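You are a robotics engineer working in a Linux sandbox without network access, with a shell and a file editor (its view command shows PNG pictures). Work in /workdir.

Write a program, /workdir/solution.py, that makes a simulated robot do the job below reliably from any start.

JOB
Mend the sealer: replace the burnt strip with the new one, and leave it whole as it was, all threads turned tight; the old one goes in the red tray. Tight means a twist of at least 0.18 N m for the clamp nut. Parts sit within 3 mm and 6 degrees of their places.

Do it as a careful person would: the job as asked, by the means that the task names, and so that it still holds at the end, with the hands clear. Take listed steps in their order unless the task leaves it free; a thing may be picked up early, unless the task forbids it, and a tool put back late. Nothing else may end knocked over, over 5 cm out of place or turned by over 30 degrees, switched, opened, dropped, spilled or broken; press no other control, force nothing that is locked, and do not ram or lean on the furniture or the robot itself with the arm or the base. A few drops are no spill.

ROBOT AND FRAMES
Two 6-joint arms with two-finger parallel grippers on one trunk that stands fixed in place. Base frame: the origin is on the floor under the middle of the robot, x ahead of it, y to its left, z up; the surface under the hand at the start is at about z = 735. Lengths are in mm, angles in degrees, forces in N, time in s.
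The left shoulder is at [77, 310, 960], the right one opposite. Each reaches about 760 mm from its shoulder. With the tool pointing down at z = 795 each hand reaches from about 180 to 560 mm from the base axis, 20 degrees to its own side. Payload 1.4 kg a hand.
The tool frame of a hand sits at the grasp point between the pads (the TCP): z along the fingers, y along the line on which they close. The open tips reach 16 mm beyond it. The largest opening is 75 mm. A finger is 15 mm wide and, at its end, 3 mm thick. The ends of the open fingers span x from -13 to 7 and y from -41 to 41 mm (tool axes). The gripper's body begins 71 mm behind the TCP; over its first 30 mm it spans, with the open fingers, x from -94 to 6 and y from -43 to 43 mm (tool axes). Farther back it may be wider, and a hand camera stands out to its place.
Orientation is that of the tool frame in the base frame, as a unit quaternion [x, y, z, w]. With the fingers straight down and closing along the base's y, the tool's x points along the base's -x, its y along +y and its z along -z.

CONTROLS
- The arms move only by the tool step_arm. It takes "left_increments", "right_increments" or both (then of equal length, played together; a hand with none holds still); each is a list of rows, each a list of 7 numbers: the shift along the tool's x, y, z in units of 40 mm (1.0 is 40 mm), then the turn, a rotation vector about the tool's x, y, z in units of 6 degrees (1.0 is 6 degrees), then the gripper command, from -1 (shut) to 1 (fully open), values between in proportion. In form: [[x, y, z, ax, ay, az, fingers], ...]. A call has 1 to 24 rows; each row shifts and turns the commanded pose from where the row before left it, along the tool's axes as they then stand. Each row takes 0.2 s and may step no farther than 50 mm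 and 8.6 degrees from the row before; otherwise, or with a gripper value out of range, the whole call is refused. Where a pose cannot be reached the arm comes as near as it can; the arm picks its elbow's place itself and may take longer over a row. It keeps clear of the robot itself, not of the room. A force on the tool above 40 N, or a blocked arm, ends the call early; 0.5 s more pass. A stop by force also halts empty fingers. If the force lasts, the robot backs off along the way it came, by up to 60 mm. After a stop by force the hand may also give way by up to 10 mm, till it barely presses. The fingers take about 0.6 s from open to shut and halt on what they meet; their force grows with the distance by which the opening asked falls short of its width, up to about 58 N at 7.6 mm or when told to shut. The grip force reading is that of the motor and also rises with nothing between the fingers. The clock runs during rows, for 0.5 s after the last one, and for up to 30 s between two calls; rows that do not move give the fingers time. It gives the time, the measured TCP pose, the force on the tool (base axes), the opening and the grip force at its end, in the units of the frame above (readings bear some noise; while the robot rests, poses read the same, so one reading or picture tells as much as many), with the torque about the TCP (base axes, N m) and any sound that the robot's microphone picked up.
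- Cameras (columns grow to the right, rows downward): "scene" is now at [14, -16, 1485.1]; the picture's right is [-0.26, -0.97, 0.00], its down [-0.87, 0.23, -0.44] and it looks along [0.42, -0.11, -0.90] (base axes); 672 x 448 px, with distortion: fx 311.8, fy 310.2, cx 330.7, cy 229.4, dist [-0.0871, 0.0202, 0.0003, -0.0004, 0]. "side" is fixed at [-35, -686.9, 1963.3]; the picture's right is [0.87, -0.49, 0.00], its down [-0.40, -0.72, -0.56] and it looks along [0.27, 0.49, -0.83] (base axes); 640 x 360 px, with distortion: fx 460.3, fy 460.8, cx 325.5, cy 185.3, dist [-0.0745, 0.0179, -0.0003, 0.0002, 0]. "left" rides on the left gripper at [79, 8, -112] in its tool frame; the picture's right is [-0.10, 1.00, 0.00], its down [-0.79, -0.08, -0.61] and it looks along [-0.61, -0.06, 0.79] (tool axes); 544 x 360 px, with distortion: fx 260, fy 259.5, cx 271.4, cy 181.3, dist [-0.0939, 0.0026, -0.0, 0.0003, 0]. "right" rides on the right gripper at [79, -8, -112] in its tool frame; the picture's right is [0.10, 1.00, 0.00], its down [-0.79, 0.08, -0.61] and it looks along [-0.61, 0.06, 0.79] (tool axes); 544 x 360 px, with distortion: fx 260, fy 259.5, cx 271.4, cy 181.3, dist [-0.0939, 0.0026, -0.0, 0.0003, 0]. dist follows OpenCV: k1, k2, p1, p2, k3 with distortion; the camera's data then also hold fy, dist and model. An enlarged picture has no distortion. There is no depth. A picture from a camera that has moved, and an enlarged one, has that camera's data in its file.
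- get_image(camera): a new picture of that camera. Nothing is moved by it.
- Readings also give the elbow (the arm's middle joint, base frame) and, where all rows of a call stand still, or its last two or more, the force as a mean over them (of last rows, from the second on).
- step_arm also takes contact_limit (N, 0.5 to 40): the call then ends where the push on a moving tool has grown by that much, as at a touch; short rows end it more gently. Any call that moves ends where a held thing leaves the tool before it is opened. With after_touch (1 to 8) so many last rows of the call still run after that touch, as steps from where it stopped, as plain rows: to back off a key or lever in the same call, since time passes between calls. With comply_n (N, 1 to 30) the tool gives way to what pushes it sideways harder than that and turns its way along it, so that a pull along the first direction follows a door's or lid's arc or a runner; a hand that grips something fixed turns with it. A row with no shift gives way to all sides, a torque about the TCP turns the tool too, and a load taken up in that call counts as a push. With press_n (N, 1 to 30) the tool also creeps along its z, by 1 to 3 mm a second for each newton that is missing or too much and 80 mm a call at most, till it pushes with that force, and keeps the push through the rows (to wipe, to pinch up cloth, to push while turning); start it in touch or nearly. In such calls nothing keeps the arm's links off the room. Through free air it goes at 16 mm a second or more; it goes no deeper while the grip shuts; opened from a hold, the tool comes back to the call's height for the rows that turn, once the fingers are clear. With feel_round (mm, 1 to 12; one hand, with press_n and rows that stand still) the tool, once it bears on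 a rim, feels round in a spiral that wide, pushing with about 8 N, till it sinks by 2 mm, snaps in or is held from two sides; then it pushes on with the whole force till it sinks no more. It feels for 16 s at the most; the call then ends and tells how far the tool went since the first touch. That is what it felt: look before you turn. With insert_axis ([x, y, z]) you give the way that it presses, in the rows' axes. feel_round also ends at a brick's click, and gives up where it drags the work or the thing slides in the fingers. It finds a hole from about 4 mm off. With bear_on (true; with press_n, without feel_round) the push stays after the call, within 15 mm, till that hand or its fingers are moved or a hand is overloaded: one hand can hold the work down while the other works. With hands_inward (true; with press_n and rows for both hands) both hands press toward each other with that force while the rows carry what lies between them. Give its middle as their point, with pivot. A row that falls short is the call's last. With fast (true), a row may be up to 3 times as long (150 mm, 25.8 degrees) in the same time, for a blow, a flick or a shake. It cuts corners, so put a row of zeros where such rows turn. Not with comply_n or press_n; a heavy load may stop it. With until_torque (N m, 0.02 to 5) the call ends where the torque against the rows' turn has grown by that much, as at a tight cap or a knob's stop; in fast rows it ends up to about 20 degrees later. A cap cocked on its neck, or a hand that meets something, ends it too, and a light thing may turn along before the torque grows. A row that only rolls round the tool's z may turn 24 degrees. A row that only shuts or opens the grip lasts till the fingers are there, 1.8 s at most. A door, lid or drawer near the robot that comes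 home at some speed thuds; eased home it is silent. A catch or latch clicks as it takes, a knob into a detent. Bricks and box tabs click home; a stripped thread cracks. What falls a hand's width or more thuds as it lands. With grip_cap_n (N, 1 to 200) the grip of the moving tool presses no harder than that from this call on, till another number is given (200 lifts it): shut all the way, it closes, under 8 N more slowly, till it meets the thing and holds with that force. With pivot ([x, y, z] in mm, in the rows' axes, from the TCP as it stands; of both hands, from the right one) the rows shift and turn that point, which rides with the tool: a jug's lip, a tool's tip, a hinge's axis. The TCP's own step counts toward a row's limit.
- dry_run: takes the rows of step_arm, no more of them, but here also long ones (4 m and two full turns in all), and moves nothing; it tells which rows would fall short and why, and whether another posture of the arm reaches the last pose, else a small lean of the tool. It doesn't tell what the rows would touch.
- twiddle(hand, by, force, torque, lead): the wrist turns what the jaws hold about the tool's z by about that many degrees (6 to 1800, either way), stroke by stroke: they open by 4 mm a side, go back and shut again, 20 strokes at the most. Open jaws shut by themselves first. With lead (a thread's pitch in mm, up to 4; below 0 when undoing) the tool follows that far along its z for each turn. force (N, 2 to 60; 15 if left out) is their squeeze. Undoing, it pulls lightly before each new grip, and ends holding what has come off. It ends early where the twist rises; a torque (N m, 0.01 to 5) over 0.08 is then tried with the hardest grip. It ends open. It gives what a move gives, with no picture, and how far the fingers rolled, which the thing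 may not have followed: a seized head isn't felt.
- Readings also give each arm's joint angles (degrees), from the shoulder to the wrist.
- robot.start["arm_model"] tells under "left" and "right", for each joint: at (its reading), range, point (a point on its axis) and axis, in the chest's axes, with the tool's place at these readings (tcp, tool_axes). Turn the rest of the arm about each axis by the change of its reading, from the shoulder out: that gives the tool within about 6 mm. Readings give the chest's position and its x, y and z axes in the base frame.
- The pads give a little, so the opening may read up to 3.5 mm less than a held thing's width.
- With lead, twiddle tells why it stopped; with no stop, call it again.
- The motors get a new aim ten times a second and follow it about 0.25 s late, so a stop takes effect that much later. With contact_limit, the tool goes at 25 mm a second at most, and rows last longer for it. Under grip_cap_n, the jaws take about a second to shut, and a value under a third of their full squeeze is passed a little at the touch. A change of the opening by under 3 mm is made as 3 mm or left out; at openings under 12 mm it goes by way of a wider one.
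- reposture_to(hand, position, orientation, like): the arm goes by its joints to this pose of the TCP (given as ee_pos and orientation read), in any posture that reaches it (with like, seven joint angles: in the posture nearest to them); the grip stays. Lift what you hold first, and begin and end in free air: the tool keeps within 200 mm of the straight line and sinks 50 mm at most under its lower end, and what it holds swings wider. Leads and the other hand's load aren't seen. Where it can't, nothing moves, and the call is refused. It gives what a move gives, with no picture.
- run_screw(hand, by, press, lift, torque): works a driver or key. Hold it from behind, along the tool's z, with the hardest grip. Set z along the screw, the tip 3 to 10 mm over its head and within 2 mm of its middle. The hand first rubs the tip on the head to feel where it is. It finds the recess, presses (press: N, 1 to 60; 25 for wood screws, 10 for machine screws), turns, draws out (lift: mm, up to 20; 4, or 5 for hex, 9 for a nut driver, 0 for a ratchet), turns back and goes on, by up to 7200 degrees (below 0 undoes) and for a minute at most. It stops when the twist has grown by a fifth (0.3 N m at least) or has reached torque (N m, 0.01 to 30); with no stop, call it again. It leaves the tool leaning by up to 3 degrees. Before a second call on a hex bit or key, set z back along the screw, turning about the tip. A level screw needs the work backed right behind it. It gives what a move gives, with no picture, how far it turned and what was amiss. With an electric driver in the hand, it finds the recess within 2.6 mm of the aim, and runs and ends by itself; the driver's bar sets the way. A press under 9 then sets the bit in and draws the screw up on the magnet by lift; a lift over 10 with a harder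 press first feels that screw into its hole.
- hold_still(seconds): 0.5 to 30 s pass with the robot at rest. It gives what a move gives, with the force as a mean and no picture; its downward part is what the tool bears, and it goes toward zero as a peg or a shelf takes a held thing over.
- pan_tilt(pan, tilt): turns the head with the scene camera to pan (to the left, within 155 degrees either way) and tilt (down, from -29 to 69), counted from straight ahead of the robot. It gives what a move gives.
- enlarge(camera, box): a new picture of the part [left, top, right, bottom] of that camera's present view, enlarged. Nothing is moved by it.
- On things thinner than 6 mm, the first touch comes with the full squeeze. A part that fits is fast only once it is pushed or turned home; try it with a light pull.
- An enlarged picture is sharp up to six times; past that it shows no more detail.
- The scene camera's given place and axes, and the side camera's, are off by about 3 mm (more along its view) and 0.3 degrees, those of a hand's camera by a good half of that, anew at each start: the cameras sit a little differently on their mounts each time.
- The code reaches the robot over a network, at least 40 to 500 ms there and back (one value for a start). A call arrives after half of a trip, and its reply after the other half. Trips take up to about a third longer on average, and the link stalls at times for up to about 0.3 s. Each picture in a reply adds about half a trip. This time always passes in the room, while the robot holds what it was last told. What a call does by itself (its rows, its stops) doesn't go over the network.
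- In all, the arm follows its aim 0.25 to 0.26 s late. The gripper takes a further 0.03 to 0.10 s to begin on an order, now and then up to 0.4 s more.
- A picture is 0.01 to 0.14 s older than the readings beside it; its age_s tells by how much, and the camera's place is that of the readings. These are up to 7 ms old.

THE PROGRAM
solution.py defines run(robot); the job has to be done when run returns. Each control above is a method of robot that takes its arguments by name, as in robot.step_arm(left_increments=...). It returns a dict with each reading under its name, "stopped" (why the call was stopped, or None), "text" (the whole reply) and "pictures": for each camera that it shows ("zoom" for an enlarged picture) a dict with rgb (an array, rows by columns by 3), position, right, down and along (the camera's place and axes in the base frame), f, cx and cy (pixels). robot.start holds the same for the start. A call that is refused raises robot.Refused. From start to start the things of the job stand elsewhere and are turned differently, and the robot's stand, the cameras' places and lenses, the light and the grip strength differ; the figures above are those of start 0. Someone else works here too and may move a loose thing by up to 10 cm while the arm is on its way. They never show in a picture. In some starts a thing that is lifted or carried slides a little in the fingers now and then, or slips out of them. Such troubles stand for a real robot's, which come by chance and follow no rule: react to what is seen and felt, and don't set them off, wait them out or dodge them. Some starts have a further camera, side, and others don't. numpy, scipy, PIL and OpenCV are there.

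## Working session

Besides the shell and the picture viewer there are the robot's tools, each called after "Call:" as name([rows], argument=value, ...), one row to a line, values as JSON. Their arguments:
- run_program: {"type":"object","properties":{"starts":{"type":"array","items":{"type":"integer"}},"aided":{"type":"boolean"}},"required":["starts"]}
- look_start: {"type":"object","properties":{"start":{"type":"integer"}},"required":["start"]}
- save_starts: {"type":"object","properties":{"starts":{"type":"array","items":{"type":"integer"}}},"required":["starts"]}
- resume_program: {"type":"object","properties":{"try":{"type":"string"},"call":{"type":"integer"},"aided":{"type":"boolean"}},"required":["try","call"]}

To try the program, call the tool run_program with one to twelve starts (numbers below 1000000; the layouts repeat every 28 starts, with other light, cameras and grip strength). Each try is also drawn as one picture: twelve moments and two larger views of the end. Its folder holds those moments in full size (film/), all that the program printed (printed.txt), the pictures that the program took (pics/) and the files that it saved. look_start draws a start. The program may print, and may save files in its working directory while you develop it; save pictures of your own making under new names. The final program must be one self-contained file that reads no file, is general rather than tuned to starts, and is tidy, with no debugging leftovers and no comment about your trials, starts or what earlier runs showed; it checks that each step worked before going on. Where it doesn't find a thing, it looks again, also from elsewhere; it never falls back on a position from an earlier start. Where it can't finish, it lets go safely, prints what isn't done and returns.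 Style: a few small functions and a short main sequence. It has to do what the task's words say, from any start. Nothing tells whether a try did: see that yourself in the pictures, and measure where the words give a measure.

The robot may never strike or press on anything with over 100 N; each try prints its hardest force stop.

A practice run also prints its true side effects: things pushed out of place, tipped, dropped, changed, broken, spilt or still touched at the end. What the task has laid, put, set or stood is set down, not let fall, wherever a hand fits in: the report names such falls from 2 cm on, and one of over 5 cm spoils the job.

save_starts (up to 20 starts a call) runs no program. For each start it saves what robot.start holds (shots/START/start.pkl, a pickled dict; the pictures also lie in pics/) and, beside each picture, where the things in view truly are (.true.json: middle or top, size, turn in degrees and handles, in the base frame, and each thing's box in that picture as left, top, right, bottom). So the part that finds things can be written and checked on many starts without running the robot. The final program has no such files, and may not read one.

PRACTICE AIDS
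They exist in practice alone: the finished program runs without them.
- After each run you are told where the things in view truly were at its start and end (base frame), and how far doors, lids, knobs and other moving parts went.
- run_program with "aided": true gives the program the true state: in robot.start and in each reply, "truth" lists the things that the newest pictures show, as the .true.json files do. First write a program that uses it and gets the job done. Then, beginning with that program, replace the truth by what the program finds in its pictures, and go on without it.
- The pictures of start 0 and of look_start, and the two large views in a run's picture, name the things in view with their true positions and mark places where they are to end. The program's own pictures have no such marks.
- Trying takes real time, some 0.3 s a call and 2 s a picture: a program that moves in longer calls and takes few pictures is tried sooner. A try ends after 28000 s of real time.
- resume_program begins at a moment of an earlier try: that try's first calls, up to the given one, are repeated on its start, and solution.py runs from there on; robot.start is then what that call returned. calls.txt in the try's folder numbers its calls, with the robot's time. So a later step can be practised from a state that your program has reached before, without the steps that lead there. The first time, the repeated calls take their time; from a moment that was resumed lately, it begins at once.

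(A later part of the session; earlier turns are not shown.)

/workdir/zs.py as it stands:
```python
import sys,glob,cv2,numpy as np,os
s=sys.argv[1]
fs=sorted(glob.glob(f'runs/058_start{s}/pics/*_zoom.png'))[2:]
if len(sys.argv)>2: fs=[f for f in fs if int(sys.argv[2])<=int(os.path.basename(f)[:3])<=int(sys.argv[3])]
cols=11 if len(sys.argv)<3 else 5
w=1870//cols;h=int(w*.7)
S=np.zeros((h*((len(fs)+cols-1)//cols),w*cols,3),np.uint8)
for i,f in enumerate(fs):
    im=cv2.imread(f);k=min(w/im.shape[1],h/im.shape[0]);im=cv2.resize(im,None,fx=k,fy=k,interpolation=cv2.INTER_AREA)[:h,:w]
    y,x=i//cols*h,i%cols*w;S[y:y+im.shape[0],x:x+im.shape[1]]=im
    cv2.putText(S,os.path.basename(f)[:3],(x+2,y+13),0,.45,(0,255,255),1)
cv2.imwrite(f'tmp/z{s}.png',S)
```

View /workdir/tmp/a.png

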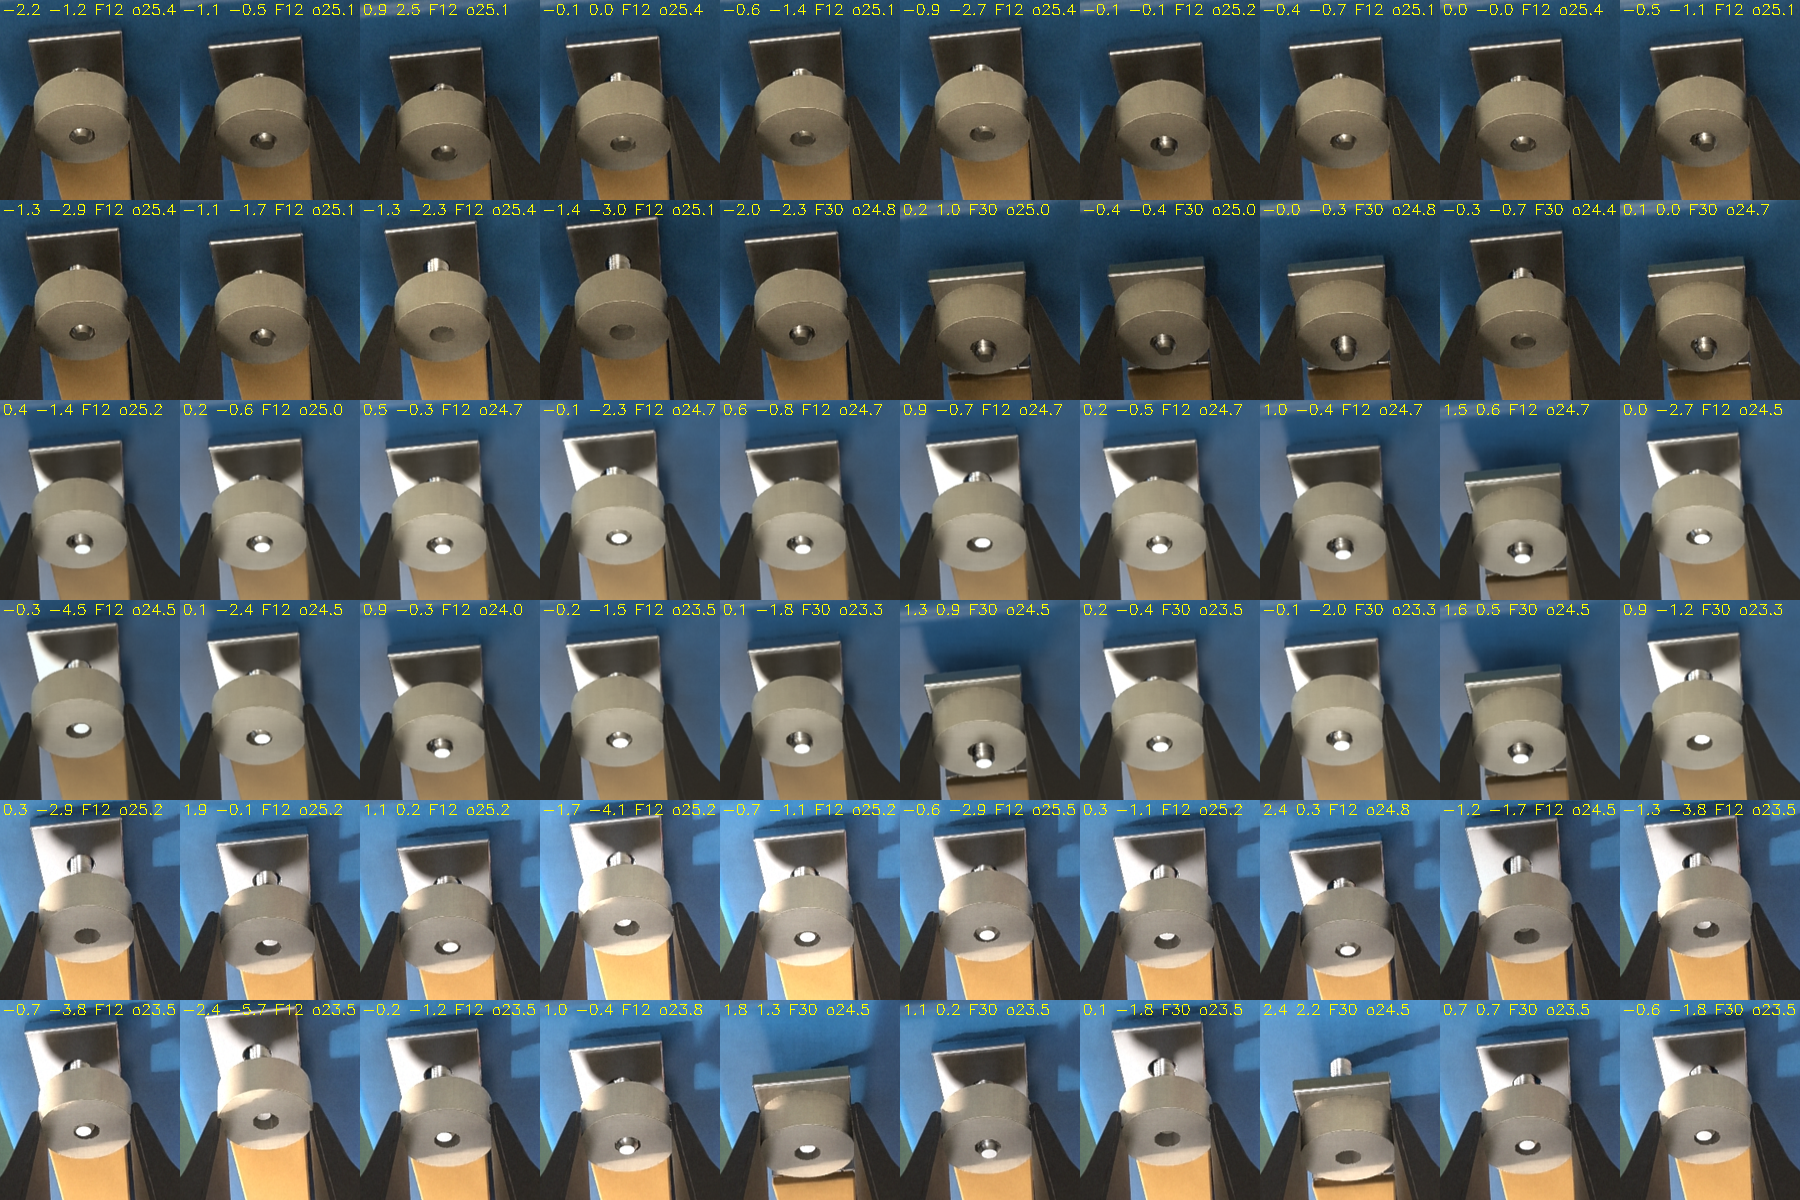

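```bash
cd /workdir && python3 final.py && cp solution.py final_064.py && diff final_058.py solution.py; grep -nE 'pickle|open\(.*["'"'"']|log\(|truth' solution.py
```

```text
unused arg overview points
dev left: ['MAT_TINT = np.array([-.12, -.22])  # log(red / green) and log(blue / green) of the green mat', '        """Looks at the sealer to learn where the hand truly is. Tells whether it was seen."""']
lines 1373 longest 118
1015,1017c1015,1017
< GRIP, FIRM = 30, 200   # N, for carrying and for turning nuts
< TIGHT = .3             # N m; well over what is asked, since the wrist's friction is read with it
< THREAD = 6             # mm of stud that a nut runs down, at 1 mm a turn
---
> LIGHT, GRIP, FIRM = 12, 30, 200  # N, for drawing collars off, for carrying and for turning nuts
> TIGHT = .3                       # N m; well over what is asked, since the wrist's friction is read with it
> THREAD = 6                       # mm of stud that a nut runs down, at 1 mm a turn
1041,1042c1041,1043
<         arm.settle(part.hand(part.pose))
<         grasp(arm, part)
---
>         on_tab = part.seated and part.round  # a deep, hard grip on a collar pinches the cover's tab too
>         arm.settle(part.hand(part.pose, 1.5 * on_tab))
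>         grasp(arm, part, LIGHT if on_tab else GRIP)
1049c1050
< def grasp(arm, part):
---
> def grasp(arm, part, force=GRIP):
1051c1052
<     arm.squeeze(FIRM if part.threaded else GRIP)
---
>     arm.squeeze(FIRM if part.threaded else force)
108:MAT_TINT = np.array([-.12, -.22])  # log(red / green) and log(blue / green) of the green mat
131:        r, g, b = cv2.split(np.log(cv2.GaussianBlur(self.rgb, (0, 0), .7) + 8))
```

Call:
run_program(starts=[5014,5046,5076,5105,5137,5167,5202,5209,5241,5275,5310,5341], aided=false)

```text
start 5014: the program ran to its end; ended at 1203 s after 809 calls; force stops 0; side effects: none; picture: runs/064_start5014/film.png
truly, at the start (base frame, mm): new strip middle [360.0, -320.0, 759.0], turned -90.0 degrees; strip cover middle [495.0, -50.0, 811.0], turned -90.0 degrees; clamp collar middle [495.0, 70.0, 813.0], turned -90.0 degrees; clamp collar middle [495.0, -170.0, 813.0], turned -90.0 degrees; clamp nut middle [495.0, 70.0, 826.0], turned -90.0 degrees; clamp nut middle [495.0, -170.0, 826.0], turned -90.0 degrees; red tray top [465.0, 280.0, 750.0], turned -90.0 degrees; scrap tray middle [465.0, 280.0, 759.0], turned -90.0 degrees; green work board middle [445.0, -50.0, 744.0], turned -90.0 degrees; bag sealer middle [512.0, -50.0, 810.0], turned -90.0 degrees
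truly, at the end (base frame, mm): new strip middle [495.0, -50.0, 809.0], turned -90.0 degrees; strip cover middle [496.0, -50.0, 811.0], turned -90.0 degrees; clamp collar middle [495.0, 70.0, 813.0], turned -89.0 degrees; clamp collar middle [495.0, -170.0, 813.0], turned -91.0 degrees; clamp nut middle [495.0, 70.0, 826.0], turned -121.0 degrees; clamp nut middle [495.0, -170.0, 826.0], turned -29.0 degrees; burnt strip middle [463.0, 281.0, 755.0], turned 0.0 degrees; red tray top [465.0, 280.0, 750.0], turned -90.0 degrees; scrap tray middle [465.0, 280.0, 759.0], turned -90.0 degrees

start 5046: the program ran to its end; ended at 1143 s after 820 calls; force stops 0; side effects: none; picture: runs/064_start5046/film.png
truly, at the start (base frame, mm): new strip middle [360.0, -370.0, 759.0], turned -90.0 degrees; strip cover middle [495.0, -100.0, 811.0], turned -90.0 degrees; clamp collar middle [495.0, 20.0, 813.0], turned -90.0 degrees; clamp collar middle [495.0, -220.0, 813.0], turned -90.0 degrees; clamp nut middle [495.0, 20.0, 826.0], turned -90.0 degrees; clamp nut middle [495.0, -220.0, 826.0], turned -90.0 degrees; red tray top [465.0, 230.0, 750.0], turned -90.0 degrees; scrap tray middle [465.0, 230.0, 759.0], turned -90.0 degrees; green work board middle [445.0, -100.0, 744.0], turned -90.0 degrees; bag sealer middle [512.0, -100.0, 810.0], turned -90.0 degrees
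truly, at the end (base frame, mm): new strip middle [495.0, -100.0, 809.0], turned -90.0 degrees; strip cover middle [494.0, -100.0, 811.0], turned -90.0 degrees; clamp collar middle [495.0, 19.0, 813.0], turned -91.0 degrees; clamp collar middle [495.0, -220.0, 813.0], turned -87.0 degrees; clamp nut middle [495.0, 20.0, 826.0], turned -63.0 degrees; clamp nut middle [495.0, -220.0, 826.0], turned -32.0 degrees; burnt strip middle [465.0, 232.0, 755.0], turned 0.0 degrees; red tray top [465.0, 230.0, 750.0], turned -90.0 degrees; scrap tray middle [465.0, 230.0, 759.0], turned -90.0 degrees

start 5076: the program ran to its end; ended at 1139 s after 807 calls; force stops 0; side effects: none; picture: runs/064_start5076/film.png
truly, at the start (base frame, mm): new strip middle [360.0, -270.0, 759.0], turned -90.0 degrees; strip cover middle [495.0, 0.0, 811.0], turned -90.0 degrees; clamp collar middle [495.0, 120.0, 813.0], turned -90.0 degrees; clamp collar middle [495.0, -120.0, 813.0], turned -90.0 degrees; clamp nut middle [495.0, 120.0, 826.0], turned -90.0 degrees; clamp nut middle [495.0, -120.0, 826.0], turned -90.0 degrees; red tray top [465.0, 330.0, 750.0], turned -90.0 degrees; green work board middle [445.0, 0.0, 744.0], turned -90.0 degrees; bag sealer middle [512.0, 0.0, 810.0], turned -90.0 degrees; scrap tray middle [465.0, 330.0, 759.0], turned -90.0 degrees
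truly, at the end (base frame, mm): new strip middle [495.0, 0.0, 809.0], turned -90.0 degrees; strip cover middle [494.0, 0.0, 811.0], turned -90.0 degrees; clamp collar middle [494.0, 120.0, 813.0], turned -90.0 degrees; clamp collar middle [496.0, -120.0, 813.0], turned -90.0 degrees; clamp nut middle [495.0, 120.0, 826.0], turned 179.0 degrees; clamp nut middle [495.0, -120.0, 826.0], turned -34.0 degrees; burnt strip middle [465.0, 330.0, 755.0], turned 0.0 degrees; red tray top [465.0, 330.0, 750.0], turned -90.0 degrees; scrap tray middle [465.0, 330.0, 759.0], turned -90.0 degrees

start 5105: the program ran to its end; ended at 1556 s after 879 calls; force stops 0; side effects: none; picture: runs/064_start5105/film.png
truly, at the start (base frame, mm): new strip middle [360.0, -320.0, 759.0], turned -90.0 degrees; strip cover middle [495.0, -50.0, 811.0], turned -90.0 degrees; clamp collar middle [495.0, 70.0, 813.0], turned -90.0 degrees; clamp collar middle [495.0, -170.0, 813.0], turned -90.0 degrees; clamp nut middle [495.0, 70.0, 826.0], turned -90.0 degrees; clamp nut middle [495.0, -170.0, 826.0], turned -90.0 degrees; red tray top [465.0, 280.0, 750.0], turned -90.0 degrees; scrap tray middle [465.0, 280.0, 759.0], turned -90.0 degrees; green work board middle [445.0, -50.0, 744.0], turned -90.0 degrees; bag sealer middle [512.0, -50.0, 810.0], turned -90.0 degrees
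truly, at the end (base frame, mm): new strip middle [495.0, -50.0, 809.0], turned -90.0 degrees; strip cover middle [495.0, -51.0, 811.0], turned -90.0 degrees; clamp collar middle [495.0, 71.0, 813.0], turned -25.0 degrees; clamp collar middle [495.0, -170.0, 813.0], turned -102.0 degrees; clamp nut middle [495.0, 70.0, 826.0], turned -148.0 degrees; clamp nut middle [495.0, -170.0, 826.0], turned -31.0 degrees; burnt strip middle [467.0, 281.0, 755.0], turned 0.0 degrees; red tray top [465.0, 280.0, 750.0], turned -90.0 degrees; scrap tray middle [465.0, 280.0, 759.0], turned -90.0 degrees

start 5137: the program ran to its end; ended at 1320 s after 859 calls; force stops 0; side effects: none; picture: runs/064_start5137/film.png
truly, at the start (base frame, mm): new strip middle [360.0, -370.0, 759.0], turned -90.0 degrees; strip cover middle [495.0, -100.0, 811.0], turned -90.0 degrees; clamp collar middle [495.0, 20.0, 813.0], turned -90.0 degrees; clamp collar middle [495.0, -220.0, 813.0], turned -90.0 degrees; clamp nut middle [495.0, 20.0, 826.0], turned -90.0 degrees; clamp nut middle [495.0, -220.0, 826.0], turned -90.0 degrees; red tray top [465.0, 230.0, 750.0], turned -90.0 degrees; scrap tray middle [465.0, 230.0, 759.0], turned -90.0 degrees; green work board middle [445.0, -100.0, 744.0], turned -90.0 degrees; bag sealer middle [512.0, -100.0, 810.0], turned -90.0 degrees
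truly, at the end (base frame, mm): new strip middle [495.0, -100.0, 809.0], turned -90.0 degrees; strip cover middle [495.0, -101.0, 811.0], turned -90.0 degrees; clamp collar middle [494.0, 21.0, 813.0], turned -2.0 degrees; clamp collar middle [494.0, -219.0, 813.0], turned -39.0 degrees; clamp nut middle [495.0, 20.0, 826.0], turned -133.0 degrees; clamp nut middle [495.0, -220.0, 826.0], turned -43.0 degrees; burnt strip middle [464.0, 230.0, 755.0], turned 0.0 degrees; red tray top [465.0, 230.0, 750.0], turned -90.0 degrees; scrap tray middle [465.0, 230.0, 759.0], turned -90.0 degrees

start 5167: the program ran to its end; ended at 1275 s after 780 calls; force stops 0; side effects: none; picture: runs/064_start5167/film.png
truly, at the start (base frame, mm): new strip middle [360.0, -270.0, 759.0], turned -90.0 degrees; strip cover middle [495.0, 0.0, 811.0], turned -90.0 degrees; clamp collar middle [495.0, 120.0, 813.0], turned -90.0 degrees; clamp collar middle [495.0, -120.0, 813.0], turned -90.0 degrees; clamp nut middle [495.0, 120.0, 826.0], turned -90.0 degrees; clamp nut middle [495.0, -120.0, 826.0], turned -90.0 degrees; red tray top [465.0, 330.0, 750.0], turned -90.0 degrees; scrap tray middle [465.0, 330.0, 759.0], turned -90.0 degrees; green work board middle [445.0, 0.0, 744.0], turned -90.0 degrees; bag sealer middle [512.0, 0.0, 810.0], turned -90.0 degrees
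truly, at the end (base frame, mm): new strip middle [495.0, 0.0, 809.0], turned -90.0 degrees; strip cover middle [495.0, 1.0, 811.0], turned -90.0 degrees; clamp collar middle [495.0, 119.0, 813.0], turned 108.0 degrees; clamp collar middle [495.0, -120.0, 813.0], turned -89.0 degrees; clamp nut middle [495.0, 120.0, 826.0], turned -135.0 degrees; clamp nut middle [495.0, -120.0, 826.0], turned -60.0 degrees; burnt strip middle [466.0, 332.0, 755.0], turned 0.0 degrees; red tray top [465.0, 330.0, 750.0], turned -90.0 degrees; scrap tray middle [465.0, 330.0, 759.0], turned -90.0 degrees

start 5202: the program ran to its end; ended at 1258 s after 778 calls; force stops 0; side effects: none; picture: runs/064_start5202/film.png
truly, at the start (base frame, mm): new strip middle [360.0, -270.0, 759.0], turned -90.0 degrees; strip cover middle [495.0, 0.0, 811.0], turned -90.0 degrees; clamp collar middle [495.0, 120.0, 813.0], turned -90.0 degrees; clamp collar middle [495.0, -120.0, 813.0], turned -90.0 degrees; clamp nut middle [495.0, 120.0, 826.0], turned -90.0 degrees; clamp nut middle [495.0, -120.0, 826.0], turned -90.0 degrees; red tray top [465.0, 330.0, 750.0], turned -90.0 degrees; green work board middle [445.0, 0.0, 744.0], turned -90.0 degrees; scrap tray middle [465.0, 330.0, 759.0], turned -90.0 degrees; bag sealer middle [512.0, 0.0, 810.0], turned -90.0 degrees
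truly, at the end (base frame, mm): new strip middle [495.0, 0.0, 809.0], turned -90.0 degrees; strip cover middle [494.0, -1.0, 811.0], turned -90.0 degrees; clamp collar middle [494.0, 121.0, 813.0], turned -90.0 degrees; clamp collar middle [496.0, -120.0, 813.0], turned -90.0 degrees; clamp nut middle [495.0, 120.0, 826.0], turned 47.0 degrees; clamp nut middle [495.0, -120.0, 826.0], turned 146.0 degrees; burnt strip middle [466.0, 332.0, 755.0], turned 0.0 degrees; red tray top [465.0, 330.0, 750.0], turned -90.0 degrees; scrap tray middle [465.0, 330.0, 759.0], turned -90.0 degrees

start 5209: the program ran to its end; ended at 1308 s after 735 calls; force stops 0; side effects: none; picture: runs/064_start5209/film.png
truly, at the start (base frame, mm): new strip middle [260.0, -220.0, 759.0], turned -90.0 degrees; strip cover middle [395.0, 50.0, 811.0], turned -90.0 degrees; clamp collar middle [395.0, 170.0, 813.0], turned -90.0 degrees; clamp collar middle [395.0, -70.0, 813.0], turned -90.0 degrees; clamp nut middle [395.0, 170.0, 826.0], turned -90.0 degrees; clamp nut middle [395.0, -70.0, 826.0], turned -90.0 degrees; red tray top [365.0, 380.0, 750.0], turned -90.0 degrees; bag sealer middle [412.0, 50.0, 810.0], turned -90.0 degrees; scrap tray middle [365.0, 380.0, 759.0], turned -90.0 degrees; green work board middle [345.0, 50.0, 744.0], turned -90.0 degrees; sealer leaflet middle [627.0, -7.0, 868.0], turned -90.0 degrees
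truly, at the end (base frame, mm): new strip middle [396.0, 50.0, 809.0], turned -90.0 degrees; strip cover middle [394.0, 51.0, 811.0], turned -90.0 degrees; clamp collar middle [396.0, 170.0, 813.0], turned -90.0 degrees; clamp collar middle [395.0, -71.0, 813.0], turned -90.0 degrees; clamp nut middle [395.0, 170.0, 826.0], turned -180.0 degrees; clamp nut middle [395.0, -70.0, 826.0], turned -161.0 degrees; burnt strip middle [365.0, 384.0, 755.0], turned -1.0 degrees; red tray top [366.0, 383.0, 750.0], turned -91.0 degrees; scrap tray middle [366.0, 383.0, 759.0], turned -91.0 degrees

start 5241: the program ran to its end; ended at 1363 s after 836 calls; force stops 0; side effects: none; picture: runs/064_start5241/film.png
truly, at the start (base frame, mm): new strip middle [310.0, -270.0, 759.0], turned -90.0 degrees; strip cover middle [445.0, 0.0, 811.0], turned -90.0 degrees; clamp collar middle [445.0, 120.0, 813.0], turned -90.0 degrees; clamp collar middle [445.0, -120.0, 813.0], turned -90.0 degrees; clamp nut middle [445.0, 120.0, 826.0], turned -90.0 degrees; clamp nut middle [445.0, -120.0, 826.0], turned -90.0 degrees; red tray top [415.0, 330.0, 750.0], turned -90.0 degrees; scrap tray middle [415.0, 330.0, 759.0], turned -90.0 degrees; bag sealer middle [462.0, 0.0, 810.0], turned -90.0 degrees; green work board middle [395.0, 0.0, 744.0], turned -90.0 degrees; sealer leaflet middle [670.0, 0.0, 868.0], turned -90.0 degrees
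truly, at the end (base frame, mm): new strip middle [446.0, -1.0, 809.0], turned -90.0 degrees; strip cover middle [444.0, 1.0, 811.0], turned -90.0 degrees; clamp collar middle [445.0, 120.0, 813.0], turned -86.0 degrees; clamp collar middle [446.0, -120.0, 813.0], turned -90.0 degrees; clamp nut middle [445.0, 120.0, 826.0], turned 0.0 degrees; clamp nut middle [445.0, -120.0, 826.0], turned -30.0 degrees; burnt strip middle [418.0, 331.0, 757.0], turned 1.0 degrees; red tray top [415.0, 330.0, 750.0], turned -90.0 degrees; scrap tray middle [415.0, 330.0, 759.0], turned -90.0 degrees

start 5275: the program ran to its end; ended at 1258 s after 932 calls; force stops 0; side effects: none; picture: runs/064_start5275/film.png
truly, at the start (base frame, mm): new strip middle [310.0, -420.0, 759.0], turned -90.0 degrees; strip cover middle [445.0, -150.0, 811.0], turned -90.0 degrees; clamp collar middle [445.0, -30.0, 813.0], turned -90.0 degrees; clamp collar middle [445.0, -270.0, 813.0], turned -90.0 degrees; clamp nut middle [445.0, -30.0, 826.0], turned -90.0 degrees; clamp nut middle [445.0, -270.0, 826.0], turned -90.0 degrees; red tray top [415.0, 180.0, 750.0], turned -90.0 degrees; bag sealer middle [462.0, -150.0, 810.0], turned -90.0 degrees; green work board middle [395.0, -150.0, 744.0], turned -90.0 degrees; scrap tray middle [415.0, 180.0, 759.0], turned -90.0 degrees; sealer leaflet middle [670.0, -150.0, 868.0], turned -90.0 degrees
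truly, at the end (base frame, mm): new strip middle [444.0, -150.0, 809.0], turned -90.0 degrees; strip cover middle [444.0, -150.0, 811.0], turned -90.0 degrees; clamp collar middle [445.0, -30.0, 813.0], turned -90.0 degrees; clamp collar middle [444.0, -270.0, 813.0], turned -90.0 degrees; clamp nut middle [445.0, -30.0, 826.0], turned -45.0 degrees; clamp nut middle [445.0, -270.0, 826.0], turned -40.0 degrees; burnt strip middle [412.0, 184.0, 755.0], turned 0.0 degrees; red tray top [415.0, 180.0, 750.0], turned -90.0 degrees; scrap tray middle [415.0, 180.0, 759.0], turned -90.0 degrees; bag sealer middle [462.0, -150.0, 810.0], turned -90.0 degrees; green work board middle [395.0, -150.0, 744.0], turned -90.0 degrees

start 5310: the program ran to its end; ended at 1239 s after 782 calls; force stops 0; side effects: none; picture: runs/064_start5310/film.png
truly, at the start (base frame, mm): new strip middle [260.0, -420.0, 759.0], turned -90.0 degrees; strip cover middle [395.0, -150.0, 811.0], turned -90.0 degrees; clamp collar middle [395.0, -30.0, 813.0], turned -90.0 degrees; clamp collar middle [395.0, -270.0, 813.0], turned -90.0 degrees; clamp nut middle [395.0, -30.0, 826.0], turned -90.0 degrees; clamp nut middle [395.0, -270.0, 826.0], turned -90.0 degrees; red tray top [365.0, 180.0, 750.0], turned -90.0 degrees; scrap tray middle [365.0, 180.0, 759.0], turned -90.0 degrees
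truly, at the end (base frame, mm): new strip middle [395.0, -150.0, 809.0], turned -90.0 degrees; strip cover middle [396.0, -151.0, 811.0], turned -90.0 degrees; clamp collar middle [394.0, -30.0, 813.0], turned -90.0 degrees; clamp collar middle [395.0, -270.0, 813.0], turned -90.0 degrees; clamp nut middle [395.0, -30.0, 826.0], turned -83.0 degrees; clamp nut middle [395.0, -270.0, 826.0], turned -30.0 degrees; burnt strip middle [361.0, 181.0, 755.0], turned 0.0 degrees; red tray top [365.0, 180.0, 750.0], turned -90.0 degrees; scrap tray middle [365.0, 180.0, 759.0], turned -90.0 degrees; bag sealer middle [412.0, -150.0, 810.0], turned -90.0 degrees; green work board middle [345.0, -150.0, 744.0], turned -90.0 degrees

start 5341: the program ran to its end; ended at 1132 s after 746 calls; force stops 0; side effects: none; picture: runs/064_start5341/film.png
truly, at the start (base frame, mm): new strip middle [310.0, -320.0, 759.0], turned -90.0 degrees; strip cover middle [445.0, -50.0, 811.0], turned -90.0 degrees; clamp collar middle [445.0, 70.0, 813.0], turned -90.0 degrees; clamp collar middle [445.0, -170.0, 813.0], turned -90.0 degrees; clamp nut middle [445.0, 70.0, 826.0], turned -90.0 degrees; clamp nut middle [445.0, -170.0, 826.0], turned -90.0 degrees; red tray top [415.0, 280.0, 750.0], turned -90.0 degrees; bag sealer middle [462.0, -50.0, 810.0], turned -90.0 degrees; green work board middle [395.0, -50.0, 744.0], turned -90.0 degrees; scrap tray middle [415.0, 280.0, 759.0], turned -90.0 degrees; sealer leaflet middle [670.0, -50.0, 868.0], turned -90.0 degrees
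truly, at the end (base frame, mm): new strip middle [445.0, -50.0, 809.0], turned -90.0 degrees; strip cover middle [445.0, -50.0, 811.0], turned -90.0 degrees; clamp collar middle [445.0, 69.0, 813.0], turned -90.0 degrees; clamp collar middle [445.0, -169.0, 813.0], turned -90.0 degrees; clamp nut middle [445.0, 70.0, 826.0], turned -59.0 degrees; clamp nut middle [445.0, -170.0, 826.0], turned -70.0 degrees; burnt strip middle [415.0, 281.0, 755.0], turned 0.0 degrees; red tray top [415.0, 280.0, 750.0], turned -90.0 degrees; scrap tray middle [415.0, 280.0, 759.0], turned -90.0 degrees
```

```bash
cd /workdir && cmp solution.py final_064.py; for d in runs/064_start*; do echo "${d##*start}: printed $(wc -c < $d/printed.txt) B; pan_tilt: $(grep pan_tilt $d/calls.txt | awk '{printf "%s ", $1}')"; done; sed -i 's/058_start/064_start/; s/w=1870\/\/cols/w=1650\/\/cols/' zs.py; for d in runs/064_start*; do python3 zs.py ${d##*start}; done
```

```text
5014: printed 0 B; pan_tilt: 3 6 
5046: printed 0 B; pan_tilt: 3 6 
5076: printed 0 B; pan_tilt: 3 6 
5105: printed 0 B; pan_tilt: 3 6 
5137: printed 0 B; pan_tilt: 3 6 
5167: printed 0 B; pan_tilt: 3 6 
5202: printed 0 B; pan_tilt: 3 6 
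5209: printed 0 B; pan_tilt: 3 6 
5241: printed 0 B; pan_tilt: 3 6 329 
5275: printed 0 B; pan_tilt: 3 6 
5310: printed 0 B; pan_tilt: 3 6 324 
5341: printed 0 B; pan_tilt: 3 6 617 
```

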